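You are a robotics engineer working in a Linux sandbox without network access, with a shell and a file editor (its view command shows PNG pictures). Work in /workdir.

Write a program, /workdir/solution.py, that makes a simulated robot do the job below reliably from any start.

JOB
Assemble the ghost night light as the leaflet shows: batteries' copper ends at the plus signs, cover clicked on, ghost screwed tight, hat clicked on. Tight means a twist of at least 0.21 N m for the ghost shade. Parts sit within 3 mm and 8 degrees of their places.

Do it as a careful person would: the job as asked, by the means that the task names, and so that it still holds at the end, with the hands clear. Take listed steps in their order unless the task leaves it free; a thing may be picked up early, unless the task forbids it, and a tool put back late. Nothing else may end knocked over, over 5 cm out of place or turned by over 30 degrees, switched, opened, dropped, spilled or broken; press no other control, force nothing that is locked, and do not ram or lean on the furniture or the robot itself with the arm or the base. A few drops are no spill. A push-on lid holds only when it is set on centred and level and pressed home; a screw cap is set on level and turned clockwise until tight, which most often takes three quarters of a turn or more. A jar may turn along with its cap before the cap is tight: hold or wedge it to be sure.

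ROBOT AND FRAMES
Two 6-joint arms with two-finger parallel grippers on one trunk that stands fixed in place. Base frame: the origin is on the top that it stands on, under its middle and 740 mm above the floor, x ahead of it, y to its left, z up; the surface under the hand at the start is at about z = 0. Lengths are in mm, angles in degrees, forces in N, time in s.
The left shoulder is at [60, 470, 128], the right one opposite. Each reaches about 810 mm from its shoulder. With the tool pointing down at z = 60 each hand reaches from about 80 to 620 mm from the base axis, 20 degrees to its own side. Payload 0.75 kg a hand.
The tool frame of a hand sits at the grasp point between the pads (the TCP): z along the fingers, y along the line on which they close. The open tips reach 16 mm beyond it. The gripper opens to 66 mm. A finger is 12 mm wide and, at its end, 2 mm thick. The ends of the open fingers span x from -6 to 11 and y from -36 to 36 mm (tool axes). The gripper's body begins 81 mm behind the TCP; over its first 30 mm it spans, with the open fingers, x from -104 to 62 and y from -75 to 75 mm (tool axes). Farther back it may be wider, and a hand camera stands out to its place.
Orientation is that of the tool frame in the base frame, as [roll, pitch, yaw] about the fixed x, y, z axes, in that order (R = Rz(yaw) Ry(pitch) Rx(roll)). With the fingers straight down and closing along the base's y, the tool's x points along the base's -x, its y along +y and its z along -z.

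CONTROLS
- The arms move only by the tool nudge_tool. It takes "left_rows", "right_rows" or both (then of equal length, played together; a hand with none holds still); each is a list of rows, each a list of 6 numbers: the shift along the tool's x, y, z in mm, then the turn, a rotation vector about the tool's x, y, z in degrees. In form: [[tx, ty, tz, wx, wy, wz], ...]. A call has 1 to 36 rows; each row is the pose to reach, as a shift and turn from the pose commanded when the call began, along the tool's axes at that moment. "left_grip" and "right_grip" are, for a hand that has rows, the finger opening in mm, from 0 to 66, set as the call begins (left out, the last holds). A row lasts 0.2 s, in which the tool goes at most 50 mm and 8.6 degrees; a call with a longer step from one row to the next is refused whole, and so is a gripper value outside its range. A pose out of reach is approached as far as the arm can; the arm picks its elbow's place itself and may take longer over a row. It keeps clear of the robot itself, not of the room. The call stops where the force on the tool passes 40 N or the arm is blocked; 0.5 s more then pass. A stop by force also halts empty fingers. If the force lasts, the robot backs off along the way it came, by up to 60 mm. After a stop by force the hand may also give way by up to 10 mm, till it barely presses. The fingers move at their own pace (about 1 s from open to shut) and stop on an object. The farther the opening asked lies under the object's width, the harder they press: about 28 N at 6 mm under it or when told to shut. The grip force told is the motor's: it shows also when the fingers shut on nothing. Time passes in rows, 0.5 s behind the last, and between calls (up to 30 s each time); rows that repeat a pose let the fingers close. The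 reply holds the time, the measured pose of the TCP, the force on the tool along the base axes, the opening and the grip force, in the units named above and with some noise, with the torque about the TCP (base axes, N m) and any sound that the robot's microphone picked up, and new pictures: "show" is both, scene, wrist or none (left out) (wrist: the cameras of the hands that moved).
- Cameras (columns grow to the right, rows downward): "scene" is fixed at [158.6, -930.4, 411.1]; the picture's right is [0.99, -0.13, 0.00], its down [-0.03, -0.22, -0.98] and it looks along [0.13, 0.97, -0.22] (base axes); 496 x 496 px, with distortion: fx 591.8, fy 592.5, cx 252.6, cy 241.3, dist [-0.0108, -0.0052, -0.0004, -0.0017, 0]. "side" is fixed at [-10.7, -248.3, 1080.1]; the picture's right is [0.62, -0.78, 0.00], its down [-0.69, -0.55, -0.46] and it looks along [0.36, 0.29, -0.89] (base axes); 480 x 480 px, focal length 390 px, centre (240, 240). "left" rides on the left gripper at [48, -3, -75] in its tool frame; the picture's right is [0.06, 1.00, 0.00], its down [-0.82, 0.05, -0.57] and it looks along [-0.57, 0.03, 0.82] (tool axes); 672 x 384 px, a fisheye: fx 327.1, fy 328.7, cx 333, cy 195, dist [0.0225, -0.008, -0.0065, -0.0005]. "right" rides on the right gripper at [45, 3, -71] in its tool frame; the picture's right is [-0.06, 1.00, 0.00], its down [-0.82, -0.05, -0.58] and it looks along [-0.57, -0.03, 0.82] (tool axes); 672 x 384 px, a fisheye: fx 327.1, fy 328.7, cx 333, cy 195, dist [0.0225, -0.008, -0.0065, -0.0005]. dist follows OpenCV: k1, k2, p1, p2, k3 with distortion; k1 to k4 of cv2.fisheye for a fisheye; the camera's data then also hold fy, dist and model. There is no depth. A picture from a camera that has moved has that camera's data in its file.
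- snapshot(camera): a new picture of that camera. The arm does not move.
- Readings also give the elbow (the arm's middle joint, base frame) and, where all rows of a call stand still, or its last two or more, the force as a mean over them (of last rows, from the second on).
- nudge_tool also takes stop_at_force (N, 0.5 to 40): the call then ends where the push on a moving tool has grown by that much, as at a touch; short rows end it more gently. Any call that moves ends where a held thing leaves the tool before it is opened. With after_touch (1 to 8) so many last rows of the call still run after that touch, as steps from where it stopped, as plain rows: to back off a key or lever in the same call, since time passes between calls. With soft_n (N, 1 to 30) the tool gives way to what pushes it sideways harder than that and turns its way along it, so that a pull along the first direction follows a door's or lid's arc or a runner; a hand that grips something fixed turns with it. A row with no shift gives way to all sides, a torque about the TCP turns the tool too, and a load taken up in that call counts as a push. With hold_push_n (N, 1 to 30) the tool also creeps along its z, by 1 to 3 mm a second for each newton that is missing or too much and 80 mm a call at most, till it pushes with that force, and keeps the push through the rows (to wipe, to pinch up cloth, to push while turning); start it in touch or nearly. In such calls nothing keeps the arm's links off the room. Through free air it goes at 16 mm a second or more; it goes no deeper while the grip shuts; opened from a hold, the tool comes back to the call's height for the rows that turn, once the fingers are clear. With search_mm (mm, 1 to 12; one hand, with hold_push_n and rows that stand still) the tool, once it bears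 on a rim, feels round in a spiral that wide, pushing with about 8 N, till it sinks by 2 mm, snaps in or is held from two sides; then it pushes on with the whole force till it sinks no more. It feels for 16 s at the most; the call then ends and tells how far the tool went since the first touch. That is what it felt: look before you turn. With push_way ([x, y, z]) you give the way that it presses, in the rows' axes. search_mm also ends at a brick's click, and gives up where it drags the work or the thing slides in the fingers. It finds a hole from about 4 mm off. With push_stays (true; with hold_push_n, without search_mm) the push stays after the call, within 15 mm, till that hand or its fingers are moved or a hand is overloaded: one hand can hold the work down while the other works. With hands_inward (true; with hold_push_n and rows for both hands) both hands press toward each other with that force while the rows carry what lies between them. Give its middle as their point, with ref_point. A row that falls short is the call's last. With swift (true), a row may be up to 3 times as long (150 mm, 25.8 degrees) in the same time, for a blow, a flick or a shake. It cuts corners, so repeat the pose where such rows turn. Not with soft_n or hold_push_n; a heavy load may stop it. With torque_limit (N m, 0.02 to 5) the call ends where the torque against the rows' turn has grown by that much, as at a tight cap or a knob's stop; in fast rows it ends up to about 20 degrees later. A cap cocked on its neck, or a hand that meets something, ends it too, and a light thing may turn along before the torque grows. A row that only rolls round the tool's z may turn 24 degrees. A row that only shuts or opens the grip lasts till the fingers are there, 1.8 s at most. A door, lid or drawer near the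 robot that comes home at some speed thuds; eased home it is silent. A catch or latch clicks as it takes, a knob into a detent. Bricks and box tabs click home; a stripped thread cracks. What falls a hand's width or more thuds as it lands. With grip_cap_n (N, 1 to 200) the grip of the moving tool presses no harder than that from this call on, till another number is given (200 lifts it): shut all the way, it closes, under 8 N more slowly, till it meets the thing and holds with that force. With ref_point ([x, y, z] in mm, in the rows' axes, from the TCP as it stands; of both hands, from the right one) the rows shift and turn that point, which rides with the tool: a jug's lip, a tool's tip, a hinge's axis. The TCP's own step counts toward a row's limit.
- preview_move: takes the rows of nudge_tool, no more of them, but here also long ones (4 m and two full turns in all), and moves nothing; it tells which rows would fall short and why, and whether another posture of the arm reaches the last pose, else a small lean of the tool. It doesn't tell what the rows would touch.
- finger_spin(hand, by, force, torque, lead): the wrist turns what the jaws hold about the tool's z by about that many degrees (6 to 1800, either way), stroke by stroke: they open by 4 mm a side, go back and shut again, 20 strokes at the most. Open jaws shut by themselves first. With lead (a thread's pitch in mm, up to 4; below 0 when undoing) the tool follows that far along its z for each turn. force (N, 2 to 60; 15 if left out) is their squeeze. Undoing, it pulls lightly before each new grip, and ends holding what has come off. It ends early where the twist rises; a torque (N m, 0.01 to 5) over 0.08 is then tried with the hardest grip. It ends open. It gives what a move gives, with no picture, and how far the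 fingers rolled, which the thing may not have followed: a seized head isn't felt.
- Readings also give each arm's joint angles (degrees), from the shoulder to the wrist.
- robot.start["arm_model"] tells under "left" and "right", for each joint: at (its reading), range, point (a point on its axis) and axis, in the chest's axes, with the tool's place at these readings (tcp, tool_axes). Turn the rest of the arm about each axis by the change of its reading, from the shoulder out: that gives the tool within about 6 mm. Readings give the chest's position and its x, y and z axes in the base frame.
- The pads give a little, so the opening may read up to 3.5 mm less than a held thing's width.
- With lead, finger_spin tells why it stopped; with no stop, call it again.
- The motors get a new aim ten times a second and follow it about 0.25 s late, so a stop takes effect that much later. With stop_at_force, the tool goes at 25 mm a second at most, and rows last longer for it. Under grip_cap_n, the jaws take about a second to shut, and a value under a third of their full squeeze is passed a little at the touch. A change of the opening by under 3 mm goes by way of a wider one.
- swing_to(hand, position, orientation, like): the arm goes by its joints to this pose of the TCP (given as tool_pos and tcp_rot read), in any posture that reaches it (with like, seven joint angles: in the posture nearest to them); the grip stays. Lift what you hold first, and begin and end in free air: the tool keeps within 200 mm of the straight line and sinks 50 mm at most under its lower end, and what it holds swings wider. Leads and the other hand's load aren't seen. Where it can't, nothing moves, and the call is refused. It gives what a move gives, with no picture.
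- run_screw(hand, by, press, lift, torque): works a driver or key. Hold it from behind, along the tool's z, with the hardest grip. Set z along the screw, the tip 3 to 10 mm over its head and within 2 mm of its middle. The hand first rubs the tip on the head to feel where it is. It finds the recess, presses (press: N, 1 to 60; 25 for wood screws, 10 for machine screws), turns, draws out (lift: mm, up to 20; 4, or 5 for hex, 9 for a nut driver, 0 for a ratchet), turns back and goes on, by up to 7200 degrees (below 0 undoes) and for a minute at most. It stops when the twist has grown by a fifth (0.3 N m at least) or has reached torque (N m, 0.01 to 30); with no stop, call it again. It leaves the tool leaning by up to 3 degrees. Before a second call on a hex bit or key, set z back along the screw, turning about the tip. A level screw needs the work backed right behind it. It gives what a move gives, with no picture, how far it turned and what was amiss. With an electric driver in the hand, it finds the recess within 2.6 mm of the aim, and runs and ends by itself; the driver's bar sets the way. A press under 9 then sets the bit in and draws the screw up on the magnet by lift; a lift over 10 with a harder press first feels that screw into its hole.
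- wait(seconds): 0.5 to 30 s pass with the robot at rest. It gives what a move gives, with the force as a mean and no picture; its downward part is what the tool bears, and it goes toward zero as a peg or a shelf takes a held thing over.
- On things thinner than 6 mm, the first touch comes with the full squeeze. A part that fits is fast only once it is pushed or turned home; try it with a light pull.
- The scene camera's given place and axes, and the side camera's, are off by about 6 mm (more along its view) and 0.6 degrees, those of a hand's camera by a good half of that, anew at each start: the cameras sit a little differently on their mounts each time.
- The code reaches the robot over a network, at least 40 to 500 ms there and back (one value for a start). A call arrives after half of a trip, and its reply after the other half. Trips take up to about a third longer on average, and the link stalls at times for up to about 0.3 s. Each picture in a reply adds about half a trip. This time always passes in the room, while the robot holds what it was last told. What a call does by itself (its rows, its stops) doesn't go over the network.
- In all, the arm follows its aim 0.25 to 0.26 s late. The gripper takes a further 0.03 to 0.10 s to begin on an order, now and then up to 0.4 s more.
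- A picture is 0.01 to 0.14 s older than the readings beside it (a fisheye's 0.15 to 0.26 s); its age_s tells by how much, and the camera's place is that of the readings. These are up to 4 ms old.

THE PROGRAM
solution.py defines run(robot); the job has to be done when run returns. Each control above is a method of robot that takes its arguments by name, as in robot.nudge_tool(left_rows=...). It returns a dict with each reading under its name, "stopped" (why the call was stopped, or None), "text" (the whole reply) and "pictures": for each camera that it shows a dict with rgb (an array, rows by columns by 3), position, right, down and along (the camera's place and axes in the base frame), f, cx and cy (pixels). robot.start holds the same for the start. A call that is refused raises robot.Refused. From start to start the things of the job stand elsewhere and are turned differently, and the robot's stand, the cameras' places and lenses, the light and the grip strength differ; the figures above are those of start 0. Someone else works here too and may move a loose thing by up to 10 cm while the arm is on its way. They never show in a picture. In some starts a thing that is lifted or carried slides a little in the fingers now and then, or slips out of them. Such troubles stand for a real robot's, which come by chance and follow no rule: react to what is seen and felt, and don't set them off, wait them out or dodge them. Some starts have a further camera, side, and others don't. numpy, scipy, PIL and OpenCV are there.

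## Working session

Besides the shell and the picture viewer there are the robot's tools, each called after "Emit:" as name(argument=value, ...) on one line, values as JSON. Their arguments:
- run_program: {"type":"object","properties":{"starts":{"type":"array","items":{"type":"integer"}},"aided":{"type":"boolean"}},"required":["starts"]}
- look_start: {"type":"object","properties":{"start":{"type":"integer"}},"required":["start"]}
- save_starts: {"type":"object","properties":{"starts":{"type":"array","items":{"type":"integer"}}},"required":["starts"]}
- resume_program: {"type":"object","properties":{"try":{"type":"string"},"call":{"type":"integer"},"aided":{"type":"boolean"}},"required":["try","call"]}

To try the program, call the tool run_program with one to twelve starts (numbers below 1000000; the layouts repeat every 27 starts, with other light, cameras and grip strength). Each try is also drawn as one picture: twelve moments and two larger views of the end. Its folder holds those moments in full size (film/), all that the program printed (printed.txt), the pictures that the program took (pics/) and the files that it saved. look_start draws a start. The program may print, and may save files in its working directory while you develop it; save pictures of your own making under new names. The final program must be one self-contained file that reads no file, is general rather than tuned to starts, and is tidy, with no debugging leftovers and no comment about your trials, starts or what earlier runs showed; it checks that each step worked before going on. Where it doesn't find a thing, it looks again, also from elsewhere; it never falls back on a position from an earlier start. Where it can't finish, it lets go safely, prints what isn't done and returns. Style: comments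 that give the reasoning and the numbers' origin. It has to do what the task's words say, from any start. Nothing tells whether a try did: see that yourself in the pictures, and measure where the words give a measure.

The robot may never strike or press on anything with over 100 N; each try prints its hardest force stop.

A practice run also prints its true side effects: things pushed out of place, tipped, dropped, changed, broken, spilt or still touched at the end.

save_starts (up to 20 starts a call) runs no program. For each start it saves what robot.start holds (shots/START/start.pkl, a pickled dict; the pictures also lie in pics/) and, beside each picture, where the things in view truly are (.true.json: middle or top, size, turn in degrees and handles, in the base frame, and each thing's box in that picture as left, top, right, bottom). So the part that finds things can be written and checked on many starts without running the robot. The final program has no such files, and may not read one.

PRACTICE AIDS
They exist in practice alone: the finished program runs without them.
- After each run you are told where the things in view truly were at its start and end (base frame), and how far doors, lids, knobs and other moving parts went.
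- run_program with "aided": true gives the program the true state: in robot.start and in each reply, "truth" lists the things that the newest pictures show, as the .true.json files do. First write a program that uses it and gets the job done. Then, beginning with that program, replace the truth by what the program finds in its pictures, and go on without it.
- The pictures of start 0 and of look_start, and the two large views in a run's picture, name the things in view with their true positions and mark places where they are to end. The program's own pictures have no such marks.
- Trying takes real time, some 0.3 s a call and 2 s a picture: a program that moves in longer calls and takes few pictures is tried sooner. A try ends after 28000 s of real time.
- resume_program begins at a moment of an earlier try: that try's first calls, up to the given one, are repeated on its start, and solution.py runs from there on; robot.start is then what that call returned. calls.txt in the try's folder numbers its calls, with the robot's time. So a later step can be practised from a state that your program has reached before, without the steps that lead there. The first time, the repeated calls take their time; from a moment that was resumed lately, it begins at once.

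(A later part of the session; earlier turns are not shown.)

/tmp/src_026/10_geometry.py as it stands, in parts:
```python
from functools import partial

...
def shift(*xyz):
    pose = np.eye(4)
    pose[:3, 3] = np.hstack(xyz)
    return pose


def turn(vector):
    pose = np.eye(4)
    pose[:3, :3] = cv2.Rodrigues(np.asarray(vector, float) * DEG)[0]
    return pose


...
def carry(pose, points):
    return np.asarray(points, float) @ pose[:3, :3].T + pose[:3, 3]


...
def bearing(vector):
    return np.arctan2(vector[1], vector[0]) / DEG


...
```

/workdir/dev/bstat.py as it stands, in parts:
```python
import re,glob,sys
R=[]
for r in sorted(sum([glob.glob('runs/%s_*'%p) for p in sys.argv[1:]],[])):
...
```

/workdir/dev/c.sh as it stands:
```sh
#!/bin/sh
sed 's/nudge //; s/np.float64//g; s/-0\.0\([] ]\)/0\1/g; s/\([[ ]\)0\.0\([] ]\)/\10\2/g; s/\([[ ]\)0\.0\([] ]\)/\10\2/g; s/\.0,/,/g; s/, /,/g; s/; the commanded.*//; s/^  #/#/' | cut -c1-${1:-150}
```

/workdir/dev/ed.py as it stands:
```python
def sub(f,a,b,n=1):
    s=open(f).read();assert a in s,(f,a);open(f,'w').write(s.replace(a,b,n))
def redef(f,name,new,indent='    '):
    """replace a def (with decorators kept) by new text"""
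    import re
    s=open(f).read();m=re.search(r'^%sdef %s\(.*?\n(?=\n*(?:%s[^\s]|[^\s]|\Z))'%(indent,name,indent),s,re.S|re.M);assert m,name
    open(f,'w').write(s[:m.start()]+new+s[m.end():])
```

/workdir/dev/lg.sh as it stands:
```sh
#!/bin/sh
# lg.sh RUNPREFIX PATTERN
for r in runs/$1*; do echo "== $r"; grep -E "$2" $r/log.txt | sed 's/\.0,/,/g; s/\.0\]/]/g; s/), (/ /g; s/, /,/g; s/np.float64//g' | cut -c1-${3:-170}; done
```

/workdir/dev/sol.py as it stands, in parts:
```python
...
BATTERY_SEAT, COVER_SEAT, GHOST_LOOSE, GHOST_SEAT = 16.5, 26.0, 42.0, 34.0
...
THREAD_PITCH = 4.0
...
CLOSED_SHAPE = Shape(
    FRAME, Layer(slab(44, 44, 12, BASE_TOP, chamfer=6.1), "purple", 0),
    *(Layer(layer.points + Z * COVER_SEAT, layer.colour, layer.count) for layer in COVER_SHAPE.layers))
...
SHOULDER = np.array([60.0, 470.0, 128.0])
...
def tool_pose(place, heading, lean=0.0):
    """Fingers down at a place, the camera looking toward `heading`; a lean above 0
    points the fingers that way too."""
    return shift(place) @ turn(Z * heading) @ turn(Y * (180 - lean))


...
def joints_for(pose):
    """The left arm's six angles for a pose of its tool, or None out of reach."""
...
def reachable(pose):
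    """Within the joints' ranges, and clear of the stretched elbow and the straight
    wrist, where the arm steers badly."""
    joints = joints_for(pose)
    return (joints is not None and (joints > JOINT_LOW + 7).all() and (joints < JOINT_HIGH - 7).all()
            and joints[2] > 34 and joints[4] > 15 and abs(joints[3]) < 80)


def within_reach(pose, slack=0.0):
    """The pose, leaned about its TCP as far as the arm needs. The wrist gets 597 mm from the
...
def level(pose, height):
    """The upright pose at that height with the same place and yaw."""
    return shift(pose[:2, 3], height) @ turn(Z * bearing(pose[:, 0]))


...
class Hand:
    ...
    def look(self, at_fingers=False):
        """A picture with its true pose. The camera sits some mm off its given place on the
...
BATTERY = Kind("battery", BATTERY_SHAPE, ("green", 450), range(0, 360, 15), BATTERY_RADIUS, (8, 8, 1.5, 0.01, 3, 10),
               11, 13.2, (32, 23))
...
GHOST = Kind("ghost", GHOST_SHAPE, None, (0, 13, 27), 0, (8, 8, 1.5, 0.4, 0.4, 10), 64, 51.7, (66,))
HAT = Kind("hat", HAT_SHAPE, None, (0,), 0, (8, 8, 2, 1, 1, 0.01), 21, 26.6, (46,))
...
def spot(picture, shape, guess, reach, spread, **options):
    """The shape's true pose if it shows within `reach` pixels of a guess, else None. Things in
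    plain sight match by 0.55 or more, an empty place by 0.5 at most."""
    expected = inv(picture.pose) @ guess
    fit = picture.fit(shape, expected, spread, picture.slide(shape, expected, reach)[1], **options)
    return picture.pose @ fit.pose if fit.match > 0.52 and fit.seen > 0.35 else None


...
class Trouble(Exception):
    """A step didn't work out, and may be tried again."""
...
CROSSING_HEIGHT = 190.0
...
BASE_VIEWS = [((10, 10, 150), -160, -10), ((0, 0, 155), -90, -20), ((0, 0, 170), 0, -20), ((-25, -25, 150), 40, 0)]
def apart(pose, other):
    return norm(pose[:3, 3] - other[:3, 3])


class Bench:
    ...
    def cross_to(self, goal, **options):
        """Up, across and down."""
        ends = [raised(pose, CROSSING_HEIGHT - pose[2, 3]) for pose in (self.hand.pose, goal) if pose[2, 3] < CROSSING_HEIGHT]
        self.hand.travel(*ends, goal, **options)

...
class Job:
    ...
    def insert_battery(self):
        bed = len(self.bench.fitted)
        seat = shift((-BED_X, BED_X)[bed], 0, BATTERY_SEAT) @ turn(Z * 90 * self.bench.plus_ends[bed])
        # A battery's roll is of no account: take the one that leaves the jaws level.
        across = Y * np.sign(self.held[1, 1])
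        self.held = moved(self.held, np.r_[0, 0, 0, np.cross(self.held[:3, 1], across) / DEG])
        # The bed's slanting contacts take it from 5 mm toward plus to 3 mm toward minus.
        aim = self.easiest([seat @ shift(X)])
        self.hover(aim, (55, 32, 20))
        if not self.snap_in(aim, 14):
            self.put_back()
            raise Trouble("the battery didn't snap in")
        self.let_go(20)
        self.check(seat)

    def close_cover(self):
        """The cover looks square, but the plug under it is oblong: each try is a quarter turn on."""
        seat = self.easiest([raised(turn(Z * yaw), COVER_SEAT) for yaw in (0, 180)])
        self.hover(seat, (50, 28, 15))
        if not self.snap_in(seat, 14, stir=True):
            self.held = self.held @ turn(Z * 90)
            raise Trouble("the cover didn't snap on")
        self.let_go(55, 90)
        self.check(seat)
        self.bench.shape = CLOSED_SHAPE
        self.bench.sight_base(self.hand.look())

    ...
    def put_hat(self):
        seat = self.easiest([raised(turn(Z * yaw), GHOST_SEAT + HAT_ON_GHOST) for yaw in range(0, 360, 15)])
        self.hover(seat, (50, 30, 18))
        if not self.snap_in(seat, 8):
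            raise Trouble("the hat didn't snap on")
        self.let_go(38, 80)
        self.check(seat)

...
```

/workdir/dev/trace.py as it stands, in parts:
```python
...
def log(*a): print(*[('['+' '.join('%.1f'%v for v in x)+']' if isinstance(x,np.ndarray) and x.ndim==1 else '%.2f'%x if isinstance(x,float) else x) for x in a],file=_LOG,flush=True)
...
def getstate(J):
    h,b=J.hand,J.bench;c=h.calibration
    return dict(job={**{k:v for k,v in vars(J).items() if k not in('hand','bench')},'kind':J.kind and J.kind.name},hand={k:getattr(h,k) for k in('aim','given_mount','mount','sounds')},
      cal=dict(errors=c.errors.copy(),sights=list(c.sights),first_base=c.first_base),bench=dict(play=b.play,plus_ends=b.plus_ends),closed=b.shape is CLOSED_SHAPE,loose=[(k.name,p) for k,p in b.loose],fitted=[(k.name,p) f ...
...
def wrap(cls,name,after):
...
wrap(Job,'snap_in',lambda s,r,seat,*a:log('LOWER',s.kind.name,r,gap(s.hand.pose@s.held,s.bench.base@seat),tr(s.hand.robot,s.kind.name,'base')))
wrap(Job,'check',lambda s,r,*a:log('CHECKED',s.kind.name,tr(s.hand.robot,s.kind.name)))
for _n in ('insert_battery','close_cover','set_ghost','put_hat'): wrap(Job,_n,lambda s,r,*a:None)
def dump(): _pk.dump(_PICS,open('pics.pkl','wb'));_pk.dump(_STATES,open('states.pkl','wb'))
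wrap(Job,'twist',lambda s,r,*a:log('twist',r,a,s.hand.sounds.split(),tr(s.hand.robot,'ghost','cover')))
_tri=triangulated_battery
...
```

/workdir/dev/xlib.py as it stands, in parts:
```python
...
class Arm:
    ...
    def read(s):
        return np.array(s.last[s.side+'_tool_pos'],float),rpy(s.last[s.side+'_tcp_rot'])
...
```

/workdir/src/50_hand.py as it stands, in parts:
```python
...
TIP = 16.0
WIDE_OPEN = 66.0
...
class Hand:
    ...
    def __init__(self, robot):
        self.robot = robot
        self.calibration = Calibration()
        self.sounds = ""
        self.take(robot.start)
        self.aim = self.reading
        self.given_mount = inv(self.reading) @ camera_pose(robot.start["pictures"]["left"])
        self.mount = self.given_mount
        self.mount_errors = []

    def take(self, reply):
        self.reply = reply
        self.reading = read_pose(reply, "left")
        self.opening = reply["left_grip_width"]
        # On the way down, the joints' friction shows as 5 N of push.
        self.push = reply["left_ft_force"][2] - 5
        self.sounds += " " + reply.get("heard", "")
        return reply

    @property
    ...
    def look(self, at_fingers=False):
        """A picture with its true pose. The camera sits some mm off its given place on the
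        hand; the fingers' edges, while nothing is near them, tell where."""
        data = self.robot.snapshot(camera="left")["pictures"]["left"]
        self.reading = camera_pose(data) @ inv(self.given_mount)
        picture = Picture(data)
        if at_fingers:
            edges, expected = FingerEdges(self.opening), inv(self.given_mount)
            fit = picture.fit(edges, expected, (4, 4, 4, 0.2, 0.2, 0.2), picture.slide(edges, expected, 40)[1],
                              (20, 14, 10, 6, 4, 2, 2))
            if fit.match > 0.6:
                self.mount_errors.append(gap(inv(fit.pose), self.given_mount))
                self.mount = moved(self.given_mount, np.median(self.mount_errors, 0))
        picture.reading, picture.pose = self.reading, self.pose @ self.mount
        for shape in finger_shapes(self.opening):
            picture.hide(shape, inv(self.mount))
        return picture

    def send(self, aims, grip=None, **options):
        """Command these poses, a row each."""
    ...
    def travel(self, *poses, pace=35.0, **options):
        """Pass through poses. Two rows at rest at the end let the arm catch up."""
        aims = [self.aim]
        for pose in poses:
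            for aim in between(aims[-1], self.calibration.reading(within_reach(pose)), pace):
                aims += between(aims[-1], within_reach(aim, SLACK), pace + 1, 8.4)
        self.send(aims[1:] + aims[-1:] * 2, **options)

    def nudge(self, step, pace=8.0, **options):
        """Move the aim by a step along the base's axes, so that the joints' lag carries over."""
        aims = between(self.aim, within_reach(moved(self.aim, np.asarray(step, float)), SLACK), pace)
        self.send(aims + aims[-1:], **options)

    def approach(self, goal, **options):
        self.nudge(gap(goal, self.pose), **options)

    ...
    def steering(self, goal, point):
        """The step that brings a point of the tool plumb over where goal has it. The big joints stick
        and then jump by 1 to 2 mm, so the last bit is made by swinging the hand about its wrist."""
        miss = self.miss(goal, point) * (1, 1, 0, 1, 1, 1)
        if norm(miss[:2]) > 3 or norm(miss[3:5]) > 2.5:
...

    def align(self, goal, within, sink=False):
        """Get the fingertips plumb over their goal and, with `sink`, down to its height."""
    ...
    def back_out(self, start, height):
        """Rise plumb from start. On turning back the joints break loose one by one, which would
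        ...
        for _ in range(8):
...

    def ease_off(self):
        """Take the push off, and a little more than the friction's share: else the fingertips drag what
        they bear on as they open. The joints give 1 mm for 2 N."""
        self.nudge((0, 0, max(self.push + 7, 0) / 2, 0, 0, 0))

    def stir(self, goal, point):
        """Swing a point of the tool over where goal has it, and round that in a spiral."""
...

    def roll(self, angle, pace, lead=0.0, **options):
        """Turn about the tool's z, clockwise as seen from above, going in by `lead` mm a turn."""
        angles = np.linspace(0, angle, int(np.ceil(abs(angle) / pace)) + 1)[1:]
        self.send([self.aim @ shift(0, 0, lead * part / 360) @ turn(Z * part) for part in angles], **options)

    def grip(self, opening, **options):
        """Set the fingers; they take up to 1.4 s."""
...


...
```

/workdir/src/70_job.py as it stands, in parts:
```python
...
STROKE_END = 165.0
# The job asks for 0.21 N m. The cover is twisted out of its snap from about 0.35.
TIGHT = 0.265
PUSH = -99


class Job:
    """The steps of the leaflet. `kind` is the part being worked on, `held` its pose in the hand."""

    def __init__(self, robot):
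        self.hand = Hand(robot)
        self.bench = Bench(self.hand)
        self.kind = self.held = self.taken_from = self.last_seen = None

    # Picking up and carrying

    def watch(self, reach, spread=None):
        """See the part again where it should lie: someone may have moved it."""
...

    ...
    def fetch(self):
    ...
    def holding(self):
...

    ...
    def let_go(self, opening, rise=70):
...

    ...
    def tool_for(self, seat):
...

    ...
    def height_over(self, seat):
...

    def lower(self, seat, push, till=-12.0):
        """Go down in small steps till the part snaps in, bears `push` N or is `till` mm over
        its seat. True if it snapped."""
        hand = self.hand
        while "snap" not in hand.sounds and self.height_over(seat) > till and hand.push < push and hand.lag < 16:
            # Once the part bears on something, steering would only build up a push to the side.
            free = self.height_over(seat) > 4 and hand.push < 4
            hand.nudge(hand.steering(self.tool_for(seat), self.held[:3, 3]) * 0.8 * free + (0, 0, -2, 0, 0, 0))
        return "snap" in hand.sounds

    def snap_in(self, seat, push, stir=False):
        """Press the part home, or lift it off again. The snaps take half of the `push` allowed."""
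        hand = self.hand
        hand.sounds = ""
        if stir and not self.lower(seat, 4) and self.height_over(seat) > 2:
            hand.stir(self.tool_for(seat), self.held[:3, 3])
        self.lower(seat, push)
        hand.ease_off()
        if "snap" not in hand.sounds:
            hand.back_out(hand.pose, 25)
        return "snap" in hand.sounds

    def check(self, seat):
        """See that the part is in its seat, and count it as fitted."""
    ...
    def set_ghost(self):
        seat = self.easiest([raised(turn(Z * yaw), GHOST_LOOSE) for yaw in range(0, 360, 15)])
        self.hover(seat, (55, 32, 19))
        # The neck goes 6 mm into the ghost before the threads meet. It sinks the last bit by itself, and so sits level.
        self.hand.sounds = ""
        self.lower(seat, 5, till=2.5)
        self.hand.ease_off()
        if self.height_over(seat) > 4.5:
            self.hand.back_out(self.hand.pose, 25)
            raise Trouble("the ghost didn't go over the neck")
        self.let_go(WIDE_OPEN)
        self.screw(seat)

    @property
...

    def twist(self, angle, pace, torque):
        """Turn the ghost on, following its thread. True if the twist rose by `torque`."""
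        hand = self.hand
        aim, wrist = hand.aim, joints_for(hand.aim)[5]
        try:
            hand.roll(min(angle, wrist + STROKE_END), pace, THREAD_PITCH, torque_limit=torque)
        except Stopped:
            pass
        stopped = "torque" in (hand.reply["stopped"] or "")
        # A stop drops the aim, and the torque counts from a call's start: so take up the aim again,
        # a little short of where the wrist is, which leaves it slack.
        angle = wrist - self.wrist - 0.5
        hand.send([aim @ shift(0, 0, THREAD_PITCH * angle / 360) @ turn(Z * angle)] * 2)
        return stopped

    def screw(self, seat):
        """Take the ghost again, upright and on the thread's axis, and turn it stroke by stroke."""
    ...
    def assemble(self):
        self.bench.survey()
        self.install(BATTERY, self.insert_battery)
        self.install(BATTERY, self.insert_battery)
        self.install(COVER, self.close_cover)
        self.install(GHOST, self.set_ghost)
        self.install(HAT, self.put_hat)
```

```bash
cd /workdir && cat > /tmp/e.py <<'EOF'
from ed import *
H='src/50_hand.py';J='src/70_job.py'
sub(H,'''        self.sounds += " " + reply.get("heard", "")
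        return reply
''','''        return self.listen(reply)

    def listen(self, reply):
        """Keep the last click that was heard: parts go in with a snap and come out with a pop."""
        self.click = [self.click, *re.findall("snap|pop", reply.get("heard") or "")][-1]
        return reply
''')
sub(H,'self.sounds = ""','self.click = None')
sub(H,'data = self.robot.snapshot(camera="left")["pictures"]["left"]','data = self.listen(self.robot.snapshot(camera="left"))["pictures"]["left"]')
sub('src/10_geometry.py','from functools import partial','import re\nfrom functools import partial')
redef(H,'ease_off','''    def ease_off(self, pull=7.0):
        """Take the push off, and a little more: else the fingertips drag what they bear on as
        they open. The joints give 1 mm for 2 N."""
        self.nudge((0, 0, max(self.push + pull, 0) / 2, 0, 0, 0))
''')
redef(H,'roll','''    def roll(self, angle, pace, lead=0.0, **options):
        """Turn about the tool's z, clockwise as seen from above, going in by `lead` mm a turn."""
        angles = np.r_[np.linspace(0, angle, int(np.ceil(abs(angle) / pace)) + 1)[1:], angle]
        self.send([self.aim @ shift(0, 0, lead * part / 360) @ turn(Z * part) for part in angles], **options)
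''')
redef(H,'grip','''    def grip(self, opening, force=200):
        """Set the fingers; they take up to 1.4 s."""
        self.send([self.aim] * 5, grip=opening, grip_cap_n=force)
        return self.opening
''')
sub(J,'''# The job asks for 0.21 N m. The cover is twisted out of its snap from about 0.35.
TIGHT = 0.265
PUSH = -99
''','''# The thread runs freely for two turns but its last 30 degrees, over which the twist rises.
FREE_RUN = 685.0
# The job asks for 0.21 N m. The cover is twisted out of its snap from about 0.35.
TIGHT = 0.265
''')
sub(J,'''        self.kind = self.held = self.taken_from = self.last_seen = None
''','''        self.kind = self.held = self.taken_from = self.last_seen = None
        self.turned = 0.0
''')
redef(J,'lower','''    def lower(self, seat, push, till=-12.0):
        """Go down in small steps till the part snaps in, bears `push` N or is `till` mm over
        its seat. True if it snapped."""
        hand = self.hand
        while hand.click != "snap" and self.height_over(seat) > till and hand.push < push and hand.lag < 16:
            # Once the part bears on something, steering would only build up a push to the side.
            free = self.height_over(seat) > 4 and hand.push < 4
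            hand.nudge(hand.steering(self.tool_for(seat), self.held[:3, 3]) * 0.8 * free + (0, 0, -2, 0, 0, 0))
        return hand.click == "snap"
''')
redef(J,'snap_in','''    def snap_in(self, seat, push, stir=False):
        """Press the part home, or lift it off again. The snaps take half of the `push` allowed."""
        hand = self.hand
        hand.click = None
        if stir and not self.lower(seat, 4) and self.height_over(seat) > 2:
            hand.stir(self.tool_for(seat), self.held[:3, 3])
        self.lower(seat, push)
        # A pull would lift a battery in its clips.
        hand.ease_off(0 if self.kind is BATTERY else 7)
        if hand.click != "snap":
            hand.back_out(hand.pose, 25)
        return hand.click == "snap"
''')
sub(J,'''        self.hand.sounds = ""
        self.lower(seat, 5, till=2.5)''','''        self.hand.click = None
        self.lower(seat, 5, till=2.5)''')
sub(J,'''        self.let_go(WIDE_OPEN)
        self.screw(seat)
''','''        self.let_go(WIDE_OPEN)
        self.check(seat)
''')
redef(J,'twist','''    def twist(self, angle, pace, torque):
        """Turn the ghost on, following its thread. True if the twist rose by `torque`."""
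        hand = self.hand
        aim, wrist, before = hand.aim, joints_for(hand.aim)[5], self.wrist
        try:
            hand.roll(min(angle, wrist + STROKE_END), pace, THREAD_PITCH, torque_limit=torque)
        except Stopped:
            pass
        stopped = "torque" in (hand.reply["stopped"] or "")
        # A stop drops the aim, and the torque counts from a call's start: so take up the aim again,
        # a little short of where the wrist is, which leaves it slack.
        hand.send([aim @ screwed(wrist - self.wrist - 0.5)] * 2)
        self.turned += before - self.wrist
        self.bench.fitted[-1] = GHOST, self.bench.fitted[-1][1] @ screwed(self.wrist - before)
        return stopped
''')
redef(J,'screw','''    def reach_round_ghost(self):
        """The grasp on the thread's axis with which a stroke begins. The camera's errors turn
        with the hand, so they drop out of the mean of two looks half a turn apart."""
        hand = self.hand
        self.last_seen = self.bench.base @ self.bench.fitted[-1][1]
        heading = bearing(self.last_seen[:3, 3] - SHOULDER) + STROKE_END - 3
        self.bench.cross_to(tool_pose(self.last_seen[:3, 3] + Z * (GHOST.grip_height + 58), heading - 180), grip=WIDE_OPEN)
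        for back in (25, 2):
            hand.approach(tool_pose(self.watch(15)[:3, 3] + Z * (GHOST.grip_height + back), heading - 180))
        place = self.watch(8)[:3, 3]
        hand.roll(-180, 15)
        return tool_pose((place + self.watch(12)[:3, 3]) / 2 + Z * GHOST.grip_height, heading)

    def tighten(self):
        """True if the ghost came tight within this stroke. Some 7 N of push keep the cover in its
        snap under the twist. The turn is slow, as a stop comes 0.15 s late. One that comes
        before the thread's last 20 degrees may be the joints' doing, and has to come twice."""
        hand, stops = self.hand, 0
        while hand.push < 7 and hand.lag < 16:
            hand.nudge((0, 0, -2, 0, 0, 0))
        while stops < 2 and self.wrist > 12 - STROKE_END:
            stops = stops + 1 + (self.turned > FREE_RUN + 15) if self.twist(43, 1.25, TIGHT) else 0
        hand.ease_off(0)
        return stops >= 2

    def screw_ghost(self):
        hand, stops = self.hand, 0
        grasp = self.reach_round_ghost()
        for _ in range(8):
            free = self.turned < FREE_RUN - 10 and stops < 2
            hand.align(grasp, 0.4)
            # In a light grip the ghost keeps its own axis; a firm one would lever the cover out of its snap.
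            if abs(hand.grip(0, 8 if free else 200) - GHOST.width) > 4:
                break
            if free:
                stops += self.twist(FREE_RUN - self.turned, 8, 0.15)
            elif self.tighten() and hand.click != "pop":
                self.let_go(WIDE_OPEN, 90)
                return self.check(level(self.bench.fitted.pop()[1], GHOST_SEAT))
            if hand.click == "pop":
                break
            hand.grip(WIDE_OPEN)
            hand.roll(joints_for(hand.aim)[5] - STROKE_END, 20)
        self.let_go(WIDE_OPEN, 90)
        raise Trouble("the ghost didn't come tight")

    def latch_cover(self):
        """If the cover was heard to pop out of its snap, press it home again with the fingertips,
        on a corner of its plate. The hand leans, so that its body stays over the ghost and the hat."""
        hand, base = self.hand, self.bench.base
        corners = [base @ tool_pose(carry(turn(Z * heading), (-42, 0, GHOST_SEAT)), heading, 36) @ shift(-7, 0, -TIP)
                   for heading in (-135, -45, 45, 135)]
        corners = [goal for goal in corners if reachable(goal) and np.allclose(goal, within_reach(goal))]
        for goal in sorted(corners, key=lambda goal: abs(joints_for(goal)[3])):
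            if hand.click == "pop":
                self.bench.cross_to(goal @ shift(0, 0, -70), grip=0)
                for back in (30, 10):
                    hand.approach(goal @ shift(0, 0, -back))
                hand.align(goal, 1.5)
                while hand.click == "pop" and hand.push < 16 and hand.lag < 20:
                    hand.nudge((0, 0, -2, 0, 0, 0))
                hand.back_out(hand.pose, 10)
                hand.travel(goal @ shift(0, 0, -70))
        if hand.click == "pop":
            raise Trouble("the cover has come out of its snap")
''')
redef(J,'install','''    def persist(self, step):
        """Try a step till it works out, and see that the cover is still latched after each try."""
        for _ in range(8):
            try:
                step()
                return self.latch_cover()
            except (Trouble, Stopped) as trouble:
                why = trouble
                self.latch_cover()
        raise Trouble(why)

    def install(self, kind, step):
        def fetch_and_fit():
            if not self.holding():
                self.fetch()
            step()

        self.kind, self.last_seen = kind, None
        self.persist(fetch_and_fit)
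''')
sub(J,'''        self.install(HAT, self.put_hat)''','''        self.persist(self.screw_ghost)
        self.install(HAT, self.put_hat)''')
sub(J,'''

class Job:''','''

def screwed(angle):
    return shift(0, 0, THREAD_PITCH * angle / 360) @ turn(Z * angle)


class Job:''')
T='dev/trace.py'
sub(T,"'mount','sounds')","'mount','click')")
sub(T,"s.hand.sounds.split()","s.hand.click,s.turned")
sub(T,"'set_ghost','put_hat')","'set_ghost','put_hat','screw_ghost','latch_cover')")
EOF
./py /tmp/e.py && cat dev/twstat.py dev/lowstat.py dev/bstat.py dev/build.sh
```

```text
import re,glob,sys
for r in sorted(sum([glob.glob('runs/%s_*'%p) for p in sys.argv[1:]],[])):
    try: L=[l for l in open(r+'/log.txt') if l.startswith('  #')]
    except: continue
    out=''
    def P(l): return [float(v) for v in re.search(r'@ \[(.*?)\]',l).group(1).split()]
    def F(l): return re.search(r'F \[(.*?)\]',l).group(1).split(', ')[2]
    for i,l in enumerate(L):
        if "'left_grip': 0.0" in l: g=i
        if 'torque_limit' in l:
            if g: out+=' | g%s %s>%s'%(re.search(r' g ([\d.]+)',L[g]).group(1)[:-1],F(L[g]),F(L[i-1]));p=P(L[g]);g=0
            q=P(l);out+=' %s(%.1f)%s%s'%(F(l),((q[0]-p[0])**2+(q[1]-p[1])**2)**.5,'S'*('stopped' in l),'POP'*('pop' in l))
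    if out: print(r[5:].replace('start',''),out)
import re,glob,sys
for r in sorted(sum([glob.glob('runs/%s_*'%p) for p in sys.argv[1:]],[])):
    try: L=open(r+'/log.txt').read().split('\n')
    except: continue
    out=[]
    for i,l in enumerate(L):
        if l.startswith('LOWER'):
            F=[]
            for k in L[max(0,i-40):i][::-1]:
                m=re.search(r'F \[(.*?)\]',k)
                if not m: break
                F.append(m.group(1).split(', ')[2]+('*' if 'snap' in k else ''))
            out.append(l.split()[1][0]+l.split()[2][0]+':'+','.join(F[::-1][-5:]))
    print(r[5:],' '.join(out))
import re,glob,sys
R=[]
for r in sorted(sum([glob.glob('runs/%s_*'%p) for p in sys.argv[1:]],[])):
    L=open(r+'/log.txt').read().split('\n');h=f=None;F=0
    for l in L:
        if l.startswith('FETCHED battery'): f=float(l.split('[')[1].split()[2]);F=0
        if l.startswith('held'): h=float(l.split('[')[1].split()[2])
        m=re.search(r'F \[\S+ \S+ (\S+)\]',l)
        if m: F=max(F,int(m.group(1)))
        if l.startswith('LOWER battery'):
            z=[float(v) for x,v in re.findall(r'\[(\S+), \S+, (\S+)\], ',l) if 15.5<float(v)<20]
            R.append((f,h,l.split()[2][0],F))
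print(' '.join('%.0f/%.0f%s%d'%(-f,-h,t,F) for f,h,t,F in sorted(R)))
#!/bin/sh
cd /workdir; cat src/[0-8]*.py > dev/sol.py; cat dev/sol.py "$@" > solution.py
```

```bash
cd /workdir && grep -H "TROUBLE" runs/02[5-8]_*/log.txt | sed 's|runs/||; s|/log.txt:TROUBLE in||' | cut -c1-110 | uniq -c
```

```text
      1 026_start1 check the battery doesn't sit in its place
      1 026_start1 insert_battery the battery didn't snap in
      1 026_start1 insert_battery stopped in row 8 (left hand): the held thing left the tool; the commanded pose is no
      4 026_start1 insert_battery the battery didn't snap in
      1 026_start1 lower stopped in row 2 (left hand): the force on the tool passed its limit at 40 N (the readings ar
      2 026_start10 close_cover the cover didn't snap on
      4 026_start11 fetch stopped in row 4 (left hand): the arm was blocked (upper arm on something outside); the comm
      4 026_start11 fetch stopped in row 3 (left hand): the arm was blocked (upper arm on something outside); the comm
      1 026_start12 close_cover the cover didn't snap on
      1 026_start12 set_ghost the ghost didn't go over the neck
      1 026_start12 fetch the fingers missed the hat
      1 026_start12 put_hat the hat didn't snap on
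      1 026_start13 close_cover the cover didn't snap on
      1 026_start2 close_cover stopped in row 19 (left hand): the held thing left the tool; the commanded pose is now 
      1 026_start2 locate no loose cover is to be seen
      1 026_start6 fetch the battery isn't where it was
      1 026_start6 insert_battery stopped in row 3 (left hand): the force on the tool passed its limit at 50 N (the re
      1 026_start6 fetch the cover isn't where it was
      2 026_start6 close_cover the cover didn't snap on
      1 026_start8 set_ghost stopped in row 14 (left hand): the held thing left the tool; the commanded pose is now th
      1 026_start8 set_ghost stopped in row 10 (left hand): the held thing left the tool; the commanded pose is now th
      1 026_start8 locate no loose ghost is to be seen
      1 026_start9 fetch the battery isn't where it was
      1 026_start9 fetch stopped in row 10 (left hand): the arm was blocked (upper arm on something outside); the comm
      2 026_start9 fetch stopped in row 4 (left hand): the arm was blocked (upper arm on something outside); the comma
      1 026_start9 fetch stopped in row 2 (left hand): the arm was blocked (upper arm on something outside); the comma
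      4 026_start9 fetch stopped in row 4 (left hand): the arm was blocked (upper arm on something outside); the comma
      8 027_start1 close_cover the cover didn't snap on
      1 027_start11 fetch the cover isn't where it was
      1 027_start11 close_cover the cover didn't snap on
      1 027_start14 close_cover the cover didn't snap on
      1 027_start15 fetch the battery isn't where it was
      1 027_start15 insert_battery the battery didn't snap in
      1 027_start16 close_cover the cover didn't snap on
      1 027_start17 fetch the cover isn't where it was
      1 027_start18 close_cover the cover didn't snap on
      1 027_start20 fetch the cover isn't where it was
      1 027_start20 close_cover stopped in row 12 (left hand): the held thing left the tool; the commanded pose is now
      1 027_start20 inspect the ghost doesn't sit right in the fingers
      1 027_start20 locate no loose ghost is to be seen
      1 027_start6 close_cover the cover didn't snap on
      1 027_start9 insert_battery the battery didn't snap in
      1 028_start1 insert_battery the battery didn't snap in
      1 028_start1 close_cover the cover didn't snap on
      1 028_start19 fetch the battery isn't where it was
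      1 028_start7 fetch the battery isn't where it was
      1 028_start9 fetch the battery isn't where it was
      1 028_start9 insert_battery the battery didn't snap in
      1 028_start9 set_ghost stopped in row 14 (left hand): the held thing left the tool; the commanded pose is now th
      1 028_start9 locate no loose ghost is to be seen
```

```bash
cd /workdir && cat > /tmp/e.py <<'EOF'
from ed import *
H='src/50_hand.py';J='src/70_job.py'
redef(H,'listen','''    def listen(self, reply):
        """Parts go in with a snap and come out with a pop."""
        heard = reply.get("heard") or ""
        self.popped |= "pop" in heard
        self.snapped = (self.snapped or "snap" in heard) and "pop" not in heard
        return reply
''')
sub(H,'self.click = None','self.snapped = self.popped = False')
sub('src/10_geometry.py','import re\n','')
s=open(J).read()
s=s.replace('hand.click != "snap"','not hand.snapped').replace('hand.click == "snap"','hand.snapped').replace('hand.click = None','hand.snapped = False').replace('hand.click != "pop"','not hand.popped').replace('hand.click == "pop"','hand.popped')
open(J,'w').write(s)
redef(J,'check','''    def seen_in(self, kind, seat):
        bench = self.bench
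        for view in [None] + BASE_VIEWS:
            picture = bench.view((*bench.base[:2, 3], CROSSING_HEIGHT + 30), *view[1:]) if view else self.hand.look()
            pose = spot(picture, kind.shape, bench.base @ seat, 10, (3, 3, 0.1, 0.1, 0.1, kind.spread[5]))
            if pose is not None and apart(pose, bench.base @ seat) < 3:
                return True
        return False

    def leave_in(self, seat, opening):
        """Let go of the part, and count it as fitted if it is seen in its seat or was heard to snap in and stay."""
        self.let_go(opening)
        if not (self.seen_in(self.kind, seat) or self.hand.snapped):
            raise Trouble(f"the {self.kind.name} doesn't sit in its place")
        self.bench.fitted.append((self.kind, seat))
''')
redef(J,'let_go','''    def let_go(self, opening):
        self.last_seen, self.held = self.hand.pose, None
        self.hand.grip(opening)
        self.hand.back_out(self.last_seen, 80)
''')
sub(J,'''        self.let_go(20)
        self.check(seat)''','''        self.leave_in(seat, 20)''')
sub(J,'''        self.let_go(55, 90)
        self.check(seat)''','''        self.hand.popped = False
        self.leave_in(seat, 55)''')
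sub(J,'''        self.let_go(WIDE_OPEN)
        self.check(seat)''','''        self.leave_in(seat, WIDE_OPEN)''')
sub(J,'''        self.let_go(38, 80)
        self.check(seat)''','''        self.leave_in(seat, 38)''')
sub(J,'''                self.let_go(WIDE_OPEN, 90)
                return self.check(level(self.bench.fitted.pop()[1], GHOST_SEAT))
''','''                self.bench.fitted[-1] = GHOST, level(self.bench.fitted[-1][1], GHOST_SEAT)
                return self.let_go(WIDE_OPEN)
''')
sub(J,'self.let_go(WIDE_OPEN, 90)','self.let_go(WIDE_OPEN)')
redef(J,'latch_cover','''    def latch_cover(self):
        """If the cover was heard to pop out of its snap, press it home again with the fingertips,
        on a corner of its plate. The hand leans, so that its body stays over the ghost and the hat."""
        hand, bench = self.hand, self.bench
        if not hand.popped or bench.shape is not CLOSED_SHAPE or self.holding():
            return
        corners = [bench.base @ tool_pose(carry(turn(Z * heading), (-42, 0, GHOST_SEAT)), heading, 36) @ shift(-7, 0, -TIP)
                   for heading in (-135, -45, 45, 135)]
        corners = [goal for goal in corners if reachable(goal) and np.allclose(goal, within_reach(goal))]
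        for goal in sorted(corners, key=lambda goal: abs(joints_for(goal)[3])):
            bench.cross_to(goal @ shift(0, 0, -70), grip=0)
            for back in (30, 10):
                hand.approach(goal @ shift(0, 0, -back))
            hand.align(goal, 1.5)
            hand.snapped = False
            hand.press(16)
            hand.popped = not hand.snapped
            hand.back_out(hand.pose, 10)
            hand.travel(goal @ shift(0, 0, -70))
            if not hand.popped:
                return
        raise Trouble("the cover has come out of its snap")
''')
sub(J,'''        while hand.push < 7 and hand.lag < 16:
            hand.nudge((0, 0, -2, 0, 0, 0))
''','''        hand.press(7)
''')
sub(J,'''            hand.snapped = False
            hand.press(16)''','''            hand.press(16)''')
sub(H,'''    def ease_off(''','''    def press(self, push):
        """Go down in small steps till the tool bears `push` N or something snaps in."""
        self.snapped = False
        for _ in range(12):
            if self.push < push and not self.snapped:
                self.nudge((0, 0, -2, 0, 0, 0))

    def ease_off(''')
redef(J,'persist','''    def persist(self, step):
        """Try a step till it works out, and see after each try that the cover is still latched."""
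        for _ in range(8):
            try:
                why = step()
            except (Trouble, Stopped) as trouble:
                why = trouble
            self.latch_cover()
            if why is None:
                return
        raise Trouble(why)
''')
T='dev/trace.py'
sub(T,"'mount','click')","'mount','snapped','popped')")
sub(T,"s.hand.click,s.turned","s.hand.popped,float(s.turned)")
sub(T,"wrap(Job,'check',lambda s,r,*a:log('CHECKED',s.kind.name,","wrap(Job,'seen_in',lambda s,r,*a:log('CHECKED' if r else 'UNSEEN',s.kind.name,")
EOF
./py /tmp/e.py && dev/build.sh dev/trace.py dev/y2.py && ./py -c "import solution" 2>&1 | tail -3; python3 -m pyflakes dev/sol.py 2>&1 | head
```

```text
python3.13: No module named pyflakes
```

Emit:
run_program(starts=[21,22,24,25], aided=true)

```text
start 21: the program ran to its end; ended at 430 s after 296 calls; force stops 0; side effects: none; picture: runs/035_start21/film.png
truly, at the start (base frame, mm): green battery middle [150.0, 134.0, 7.0], turned -167.0 degrees; green battery middle [280.0, 390.0, 7.0], turned -44.0 degrees; bulb cover middle [378.0, 345.0, 11.0], turned -96.0 degrees; ghost shade middle [400.0, 46.0, 48.0], turned 15.0 degrees; witch hat middle [299.0, -7.0, 23.0], turned -94.0 degrees; potion stand middle [316.0, -297.0, 10.0], turned -90.0 degrees; eyeball stopper middle [211.0, -359.0, 25.0], turned -90.0 degrees; leaflet middle [595.0, -297.0, 133.0], turned -90.0 degrees; pumpkin stopper middle [211.0, -315.0, 26.0], turned -90.0 degrees; night light base middle [311.0, 183.0, 15.0], turned -90.0 degrees; oval potion bottle middle [211.0, -212.0, 35.0], turned -110.0 degrees; round potion bottle middle [366.0, -132.0, 35.0], turned -70.0 degrees; six-sided potion bottle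 middle [211.0, -137.0, 35.0], turned -75.0 degrees; leaflet middle [625.0, 153.0, 133.0], turned -91.0 degrees; square potion bottle middle [291.0, -92.0, 35.0], turned -115.0 degrees
truly, at the end (base frame, mm): green battery middle [297.0, 184.0, 17.0], turned -91.0 degrees; green battery middle [327.0, 184.0, 16.0], turned -90.0 degrees; bulb cover middle [311.0, 184.0, 36.0], turned -90.0 degrees; ghost shade middle [311.0, 184.0, 82.0], turned 25.0 degrees; witch hat middle [311.0, 184.0, 146.0], turned -78.0 degrees; night light base middle [311.0, 184.0, 15.0], turned -90.0 degrees; potion stand middle [316.0, -297.0, 10.0], turned -90.0 degrees; eyeball stopper middle [211.0, -359.0, 25.0], turned -90.0 degrees; leaflet middle [595.0, -297.0, 133.0], turned -90.0 degrees; pumpkin stopper middle [211.0, -315.0, 26.0], turned -90.0 degrees; leaflet middle [625.0, 153.0, 133.0], turned -91.0 degrees; square potion bottle middle [291.0, -92.0, 35.0], turned -115.0 degrees; oval potion bottle middle [211.0, -212.0, 35.0], turned -110.0 degrees; round potion bottle middle [366.0, -132.0, 35.0], turned -70.0 degrees; six-sided potion bottle middle [211.0, -137.0, 35.0], turned -75.0 degrees

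start 22: the program ran to its end; ended at 294 s after 169 calls; force stops 0; side effects: none; picture: runs/035_start22/film.png
truly, at the start (base frame, mm): green battery middle [191.0, 127.0, 7.0], turned -110.0 degrees; green battery middle [434.0, 47.0, 7.0], turned 175.0 degrees; bulb cover middle [434.0, 353.0, 11.0], turned -129.0 degrees; ghost shade middle [170.0, 240.0, 48.0], turned 18.0 degrees; witch hat middle [261.0, 193.0, 23.0], turned -55.0 degrees; square potion bottle middle [341.0, -92.0, 35.0], turned -115.0 degrees; six-sided potion bottle middle [261.0, -137.0, 35.0], turned -75.0 degrees; round potion bottle middle [416.0, -132.0, 35.0], turned -70.0 degrees; night light base middle [361.0, 183.0, 15.0], turned -90.0 degrees; oval potion bottle middle [261.0, -212.0, 35.0], turned -110.0 degrees; leaflet middle [629.0, 309.0, 133.0], turned -96.0 degrees; potion stand middle [366.0, -297.0, 10.0], turned -90.0 degrees; pumpkin stopper middle [261.0, -315.0, 26.0], turned -90.0 degrees; eyeball stopper middle [261.0, -360.0, 25.0], turned -90.0 degrees
truly, at the end (base frame, mm): green battery middle [347.0, 182.0, 17.0], turned -90.0 degrees; green battery middle [493.0, -17.0, 7.0], turned 173.0 degrees; bulb cover middle [434.0, 353.0, 11.0], turned -129.0 degrees; ghost shade middle [170.0, 240.0, 48.0], turned 18.0 degrees; witch hat middle [261.0, 193.0, 23.0], turned -55.0 degrees; round potion bottle middle [416.0, -132.0, 35.0], turned -70.0 degrees; square potion bottle middle [341.0, -92.0, 35.0], turned -115.0 degrees; eyeball stopper middle [261.0, -360.0, 25.0], turned -90.0 degrees; pumpkin stopper middle [261.0, -315.0, 26.0], turned -90.0 degrees; potion stand middle [366.0, -297.0, 10.0], turned -90.0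 degrees; six-sided potion bottle middle [261.0, -137.0, 35.0], turned -75.0 degrees; night light base middle [361.0, 182.0, 15.0], turned -90.0 degrees; leaflet middle [645.0, -297.0, 133.0], turned -90.0 degrees; oval potion bottle middle [261.0, -212.0, 35.0], turned -110.0 degrees; leaflet middle [629.0, 309.0, 133.0], turned -96.0 degrees
GAVE UP the battery isn't where it was

start 24: the program ran to its end; ended at 493 s after 290 calls; force stops 0; side effects: none; picture: runs/035_start24/film.png
truly, at the start (base frame, mm): green battery middle [283.0, 233.0, 7.0], turned 109.0 degrees; green battery middle [286.0, 435.0, 7.0], turned -34.0 degrees; bulb cover middle [373.0, 337.0, 11.0], turned 129.0 degrees; ghost shade middle [354.0, 25.0, 48.0], turned 33.0 degrees; witch hat middle [215.0, 35.0, 23.0], turned -119.0 degrees; eyeball stopper middle [261.0, -359.0, 25.0], turned -90.0 degrees; potion stand middle [366.0, -297.0, 10.0], turned -90.0 degrees; pumpkin stopper middle [261.0, -315.0, 26.0], turned -90.0 degrees; leaflet middle [645.0, -297.0, 133.0], turned -90.0 degrees; oval potion bottle middle [261.0, -212.0, 35.0], turned -110.0 degrees; round potion bottle middle [416.0, -132.0, 35.0], turned -70.0 degrees; night light base middle [361.0, 183.0, 15.0], turned -90.0 degrees; six-sided potion bottle middle [261.0, -137.0, 35.0], turned -75.0 degrees; square potion bottle middle [341.0, -92.0, 35.0], turned -115.0 degrees
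truly, at the end (base frame, mm): green battery middle [376.0, 184.0, 17.0], turned -90.0 degrees; green battery middle [346.0, 183.0, 17.0], turned -90.0 degrees; bulb cover middle [361.0, 184.0, 36.0], turned 90.0 degrees; ghost shade middle [361.0, 184.0, 82.0], turned 54.0 degrees; witch hat middle [361.0, 184.0, 146.0], turned -105.0 degrees; night light base middle [361.0, 184.0, 15.0], turned -90.0 degrees; eyeball stopper middle [261.0, -359.0, 25.0], turned -90.0 degrees; potion stand middle [366.0, -297.0, 10.0], turned -90.0 degrees; pumpkin stopper middle [261.0, -315.0, 26.0], turned -90.0 degrees; leaflet middle [646.0, 154.0, 133.0], turned -96.0 degrees; leaflet middle [645.0, -297.0, 133.0], turned -90.0 degrees; square potion bottle middle [341.0, -92.0, 35.0], turned -115.0 degrees; oval potion bottle middle [261.0, -212.0, 35.0], turned -110.0 degrees; round potion bottle middle [416.0, -132.0, 35.0], turned -70.0 degrees; six-sided potion bottle middle [261.0, -137.0, 35.0], turned -75.0 degrees

start 25: the program ran to its end; ended at 365 s after 269 calls; force stops 0; side effects: none; picture: runs/035_start25/film.png
truly, at the start (base frame, mm): green battery middle [160.0, 255.0, 7.0], turned 88.0 degrees; green battery middle [95.0, 237.0, 7.0], turned 27.0 degrees; bulb cover middle [315.0, 361.0, 11.0], turned 162.0 degrees; ghost shade middle [169.0, 148.0, 48.0], turned -19.0 degrees; witch hat middle [258.0, 10.0, 23.0], turned 3.0 degrees; square potion bottle middle [291.0, -92.0, 35.0], turned -115.0 degrees; round potion bottle middle [366.0, -132.0, 35.0], turned -70.0 degrees; six-sided potion bottle middle [211.0, -137.0, 35.0], turned -75.0 degrees; night light base middle [311.0, 183.0, 15.0], turned -90.0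 degrees; oval potion bottle middle [211.0, -212.0, 35.0], turned -110.0 degrees; leaflet middle [625.0, 254.0, 133.0], turned -88.0 degrees; potion stand middle [316.0, -297.0, 10.0], turned -90.0 degrees; pumpkin stopper middle [211.0, -315.0, 26.0], turned -90.0 degrees; eyeball stopper middle [211.0, -360.0, 25.0], turned -90.0 degrees
truly, at the end (base frame, mm): green battery middle [326.0, 183.0, 16.0], turned -89.0 degrees; green battery middle [296.0, 183.0, 16.0], turned -90.0 degrees; bulb cover middle [311.0, 183.0, 36.0], turned 90.0 degrees; ghost shade middle [311.0, 183.0, 82.0], turned 17.0 degrees; witch hat middle [311.0, 183.0, 146.0], turned 18.0 degrees; night light base middle [311.0, 183.0, 15.0], turned -89.0 degrees; eyeball stopper middle [211.0, -360.0, 25.0], turned -90.0 degrees; pumpkin stopper middle [211.0, -315.0, 26.0], turned -90.0 degrees; potion stand middle [316.0, -297.0, 10.0], turned -90.0 degrees; oval potion bottle middle [211.0, -212.0, 35.0], turned -110.0 degrees; leaflet middle [595.0, -297.0, 133.0], turned -90.0 degrees; square potion bottle middle [291.0, -92.0, 35.0], turned -115.0 degrees; leaflet middle [625.0, 254.0, 133.0], turned -88.0 degrees; round potion bottle middle [366.0, -132.0, 35.0], turned -70.0 degrees; six-sided potion bottle middle [211.0, -137.0, 35.0], turned -75.0 degrees
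```

```bash
cd /workdir && dev/lg.sh 035 'TROUBLE|GAVE|LOCATE|MOVED|UNSEEN|pop' 150; ./py dev/twstat.py 035; ./py dev/lowstat.py 035; grep -h '^twist True' runs/035*/log.txt | cut -c1-60
```

```text
== runs/035_start21
TROUBLE in close_cover the cover didn't snap on
== runs/035_start22
MOVED #28 green battery [493,-17,7] 173.00 165
TROUBLE in fetch the battery isn't where it was
LOCATE battery [208.0 125.3 5.2 2.0 1.5 -109.4]
LOCATE battery [513.5 -15.5 6.4 0.2 0.0 173.7]
TROUBLE in fetch the battery isn't where it was
LOCATE battery [514.2 -15.9 6.4 0.5 -0.0 173.7]
TROUBLE in fetch the battery isn't where it was
LOCATE battery [514.0 -15.9 6.4 0.7 -0.0 173.6]
TROUBLE in fetch the battery isn't where it was
LOCATE battery [513.9 -15.5 6.4 0.1 -0.0 173.8]
TROUBLE in fetch the battery isn't where it was
LOCATE battery [513.6 -16.0 6.3 0.9 -0.0 173.6]
TROUBLE in fetch the battery isn't where it was
LOCATE battery [514.1 -15.7 6.4 0.3 -0.0 173.5]
TROUBLE in fetch the battery isn't where it was
LOCATE battery [514.0 -15.8 6.3 0.4 0.0 173.7]
TROUBLE in fetch the battery isn't where it was
LOCATE battery [513.8 -15.9 6.4 0.4 0.0 173.8]
TROUBLE in fetch the battery isn't where it was
== runs/035_start24
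MOVED #253 witch hat [221,120,23] -119.00 0
TROUBLE in fetch the hat isn't where it was
LOCATE hat [226.1 113.8 -0.3 -0.1 0.1 0]
== runs/035_start25
035_21  | g52.0 3>3 2(0.8) 4(0.8) | g52.8 2>2 3(1.0) 0(0.7) | g53.2 4>4 5(0.9) | g52.4 4>13 0(0.6)S
035_24  | g51.9 0>0 2(0.2) 4(0.4) | g52.3 6>6 5(0.6) 3(0.4) | g52.6 0>0 0(0.3) | g52.3 3>15 0(0.6)S
035_25  | g51.5 0>0 4(0.8) 4(0.9) | g51.8 6>6 3(0.1) 1(0.1) | g52.6 3>3 0(0.5) | g51.5 0>13 0(0.6)S
035_start21 bT:7,11,10,11*,6 bT:8,11,12,12*,6 cF:-4,-7,-9,-9,-9 cT:4,6,8,10*,-2 hT:4,5,7,8*,-4
035_start22 bT:8,9,11,11*,6
035_start24 bT:9,10,12,10*,7 bT:14,14,15,16*,6 cT:4,4,8,11*,0 hT:8,8,7,16*,-5
035_start25 bT:8,10,9,13*,3 bT:9,9,10,10*,7 cT:6,5,10,13*,0 hT:7,5,6,11*,-4
twist True (43, 1.25, 0.265) False 708.39 [([312.0, 182.0, 3
twist True (43, 1.25, 0.265) False 710.87 [([361.0, 183.0, 3
twist True (43, 1.25, 0.265) False 709.34 [([311.0, 183.0, 3
```

```bash
cd /workdir && grep -n -A9 "LOCATE battery \[513.5" runs/035_start22/log.txt | dev/c.sh 170; cat dev/ov.py | head -30; cat dev/runpics.py
```

```text
93:LOCATE battery [513.5 -15.5 6.4 0.2 0 173.7]
94-  #86 t134 [22.3 262.4 59.5 -35.7 -5.2 74.7]  @ [504.6 12.4 135.3] F [-22,21,-5] M [-28,-27,9] g 20.10  
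95-spot 28 BATTERY [-1.4 0.1 -0.3 0.1 0.9 -0.8] z 6.10 m 1.00 s 0.36 
96-  #88 t136 [-0.2 40.9 21.8 8.0 22.0 -4.0]  @ [501.9 -31.4 129.3] F [-6,9,2] M [26,27,13] g 20.10  
97-spot 29 BATTERY [0 0 0 0 0 0] z 6.10 m 0.00 s 0.00 FAIL
98-TROUBLE in fetch the battery isn't where it was
99-  #90 t142 [-81.9 -96.6 -192.1 59.2 7.8 -127.7]  @ [329.8 92.7 193.9] F [15,-20,6] M [-27,-28,-2] g 20.10  
100-  #92 t145 [0.7 75.9 -21.1 -7.4 6.1 49.2]  @ [377.4 151.7 218.1] F [-7,7,-9] M [-31,-21,-3] g 20.10  
101-  #94 t149 [34.5 -19.4 29.1 12.5 -5.8 -79.0]  @ [358.5 190.8 199.6] F [14,-14,5] M [6,-2,1] g 20.10  
102-  #96 t153 [85.7 -140.4 14.0 -10.2 0.9 99.3]  @ [249.1 69.7 206.4] F [-8,20,-9] M [-36,-28,4] g 20.10  
from runpics import *
# ov.py run:idx[:shapeprefix] ... cols scale
ims=[]
for a in sys.argv[1:-2]:
    run,i,*n=a.split(':');p=runpics(run)[int(i)];F=[f for f in p.d['fits'] if n and f[0].startswith(n[0])][-1:]
    ims.append(overlay(p,[(getattr(sol,f[0],BASE.shape),f[2]) for f in F],k=2))
mont(ims,'pics/m.png',int(sys.argv[-2]),float(sys.argv[-1])/2)
from t import *
def runpics(run):
    P=pickle.load(open('runs/'+run+'/pics.pkl','rb'))
    fs=[f for f in glob.glob('runs/'+run+'/pics/*_left.png') if '/000_' not in f];fs.sort(key=lambda f:int(f.split('/')[-1].split('_')[0]));fs=fs[-len(P):]
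    class L:
        def __len__(s): return len(P)
        def __getitem__(s,i):
            d=P[i];p=loadpic(fs[i]);p.pose=d.get('final',d['pose']);p.mount=d['mount'];p.d=d;p.reading=d['reading']
            for sh in finger_shapes(d['opening']): p.hide(sh,inv(d['mount']))
            return p
    return L()
```

```bash
cd /workdir && ./py dev/ov.py 035_start22:28:BATT 035_start22:29 2 1
```

```text
(no output)
```

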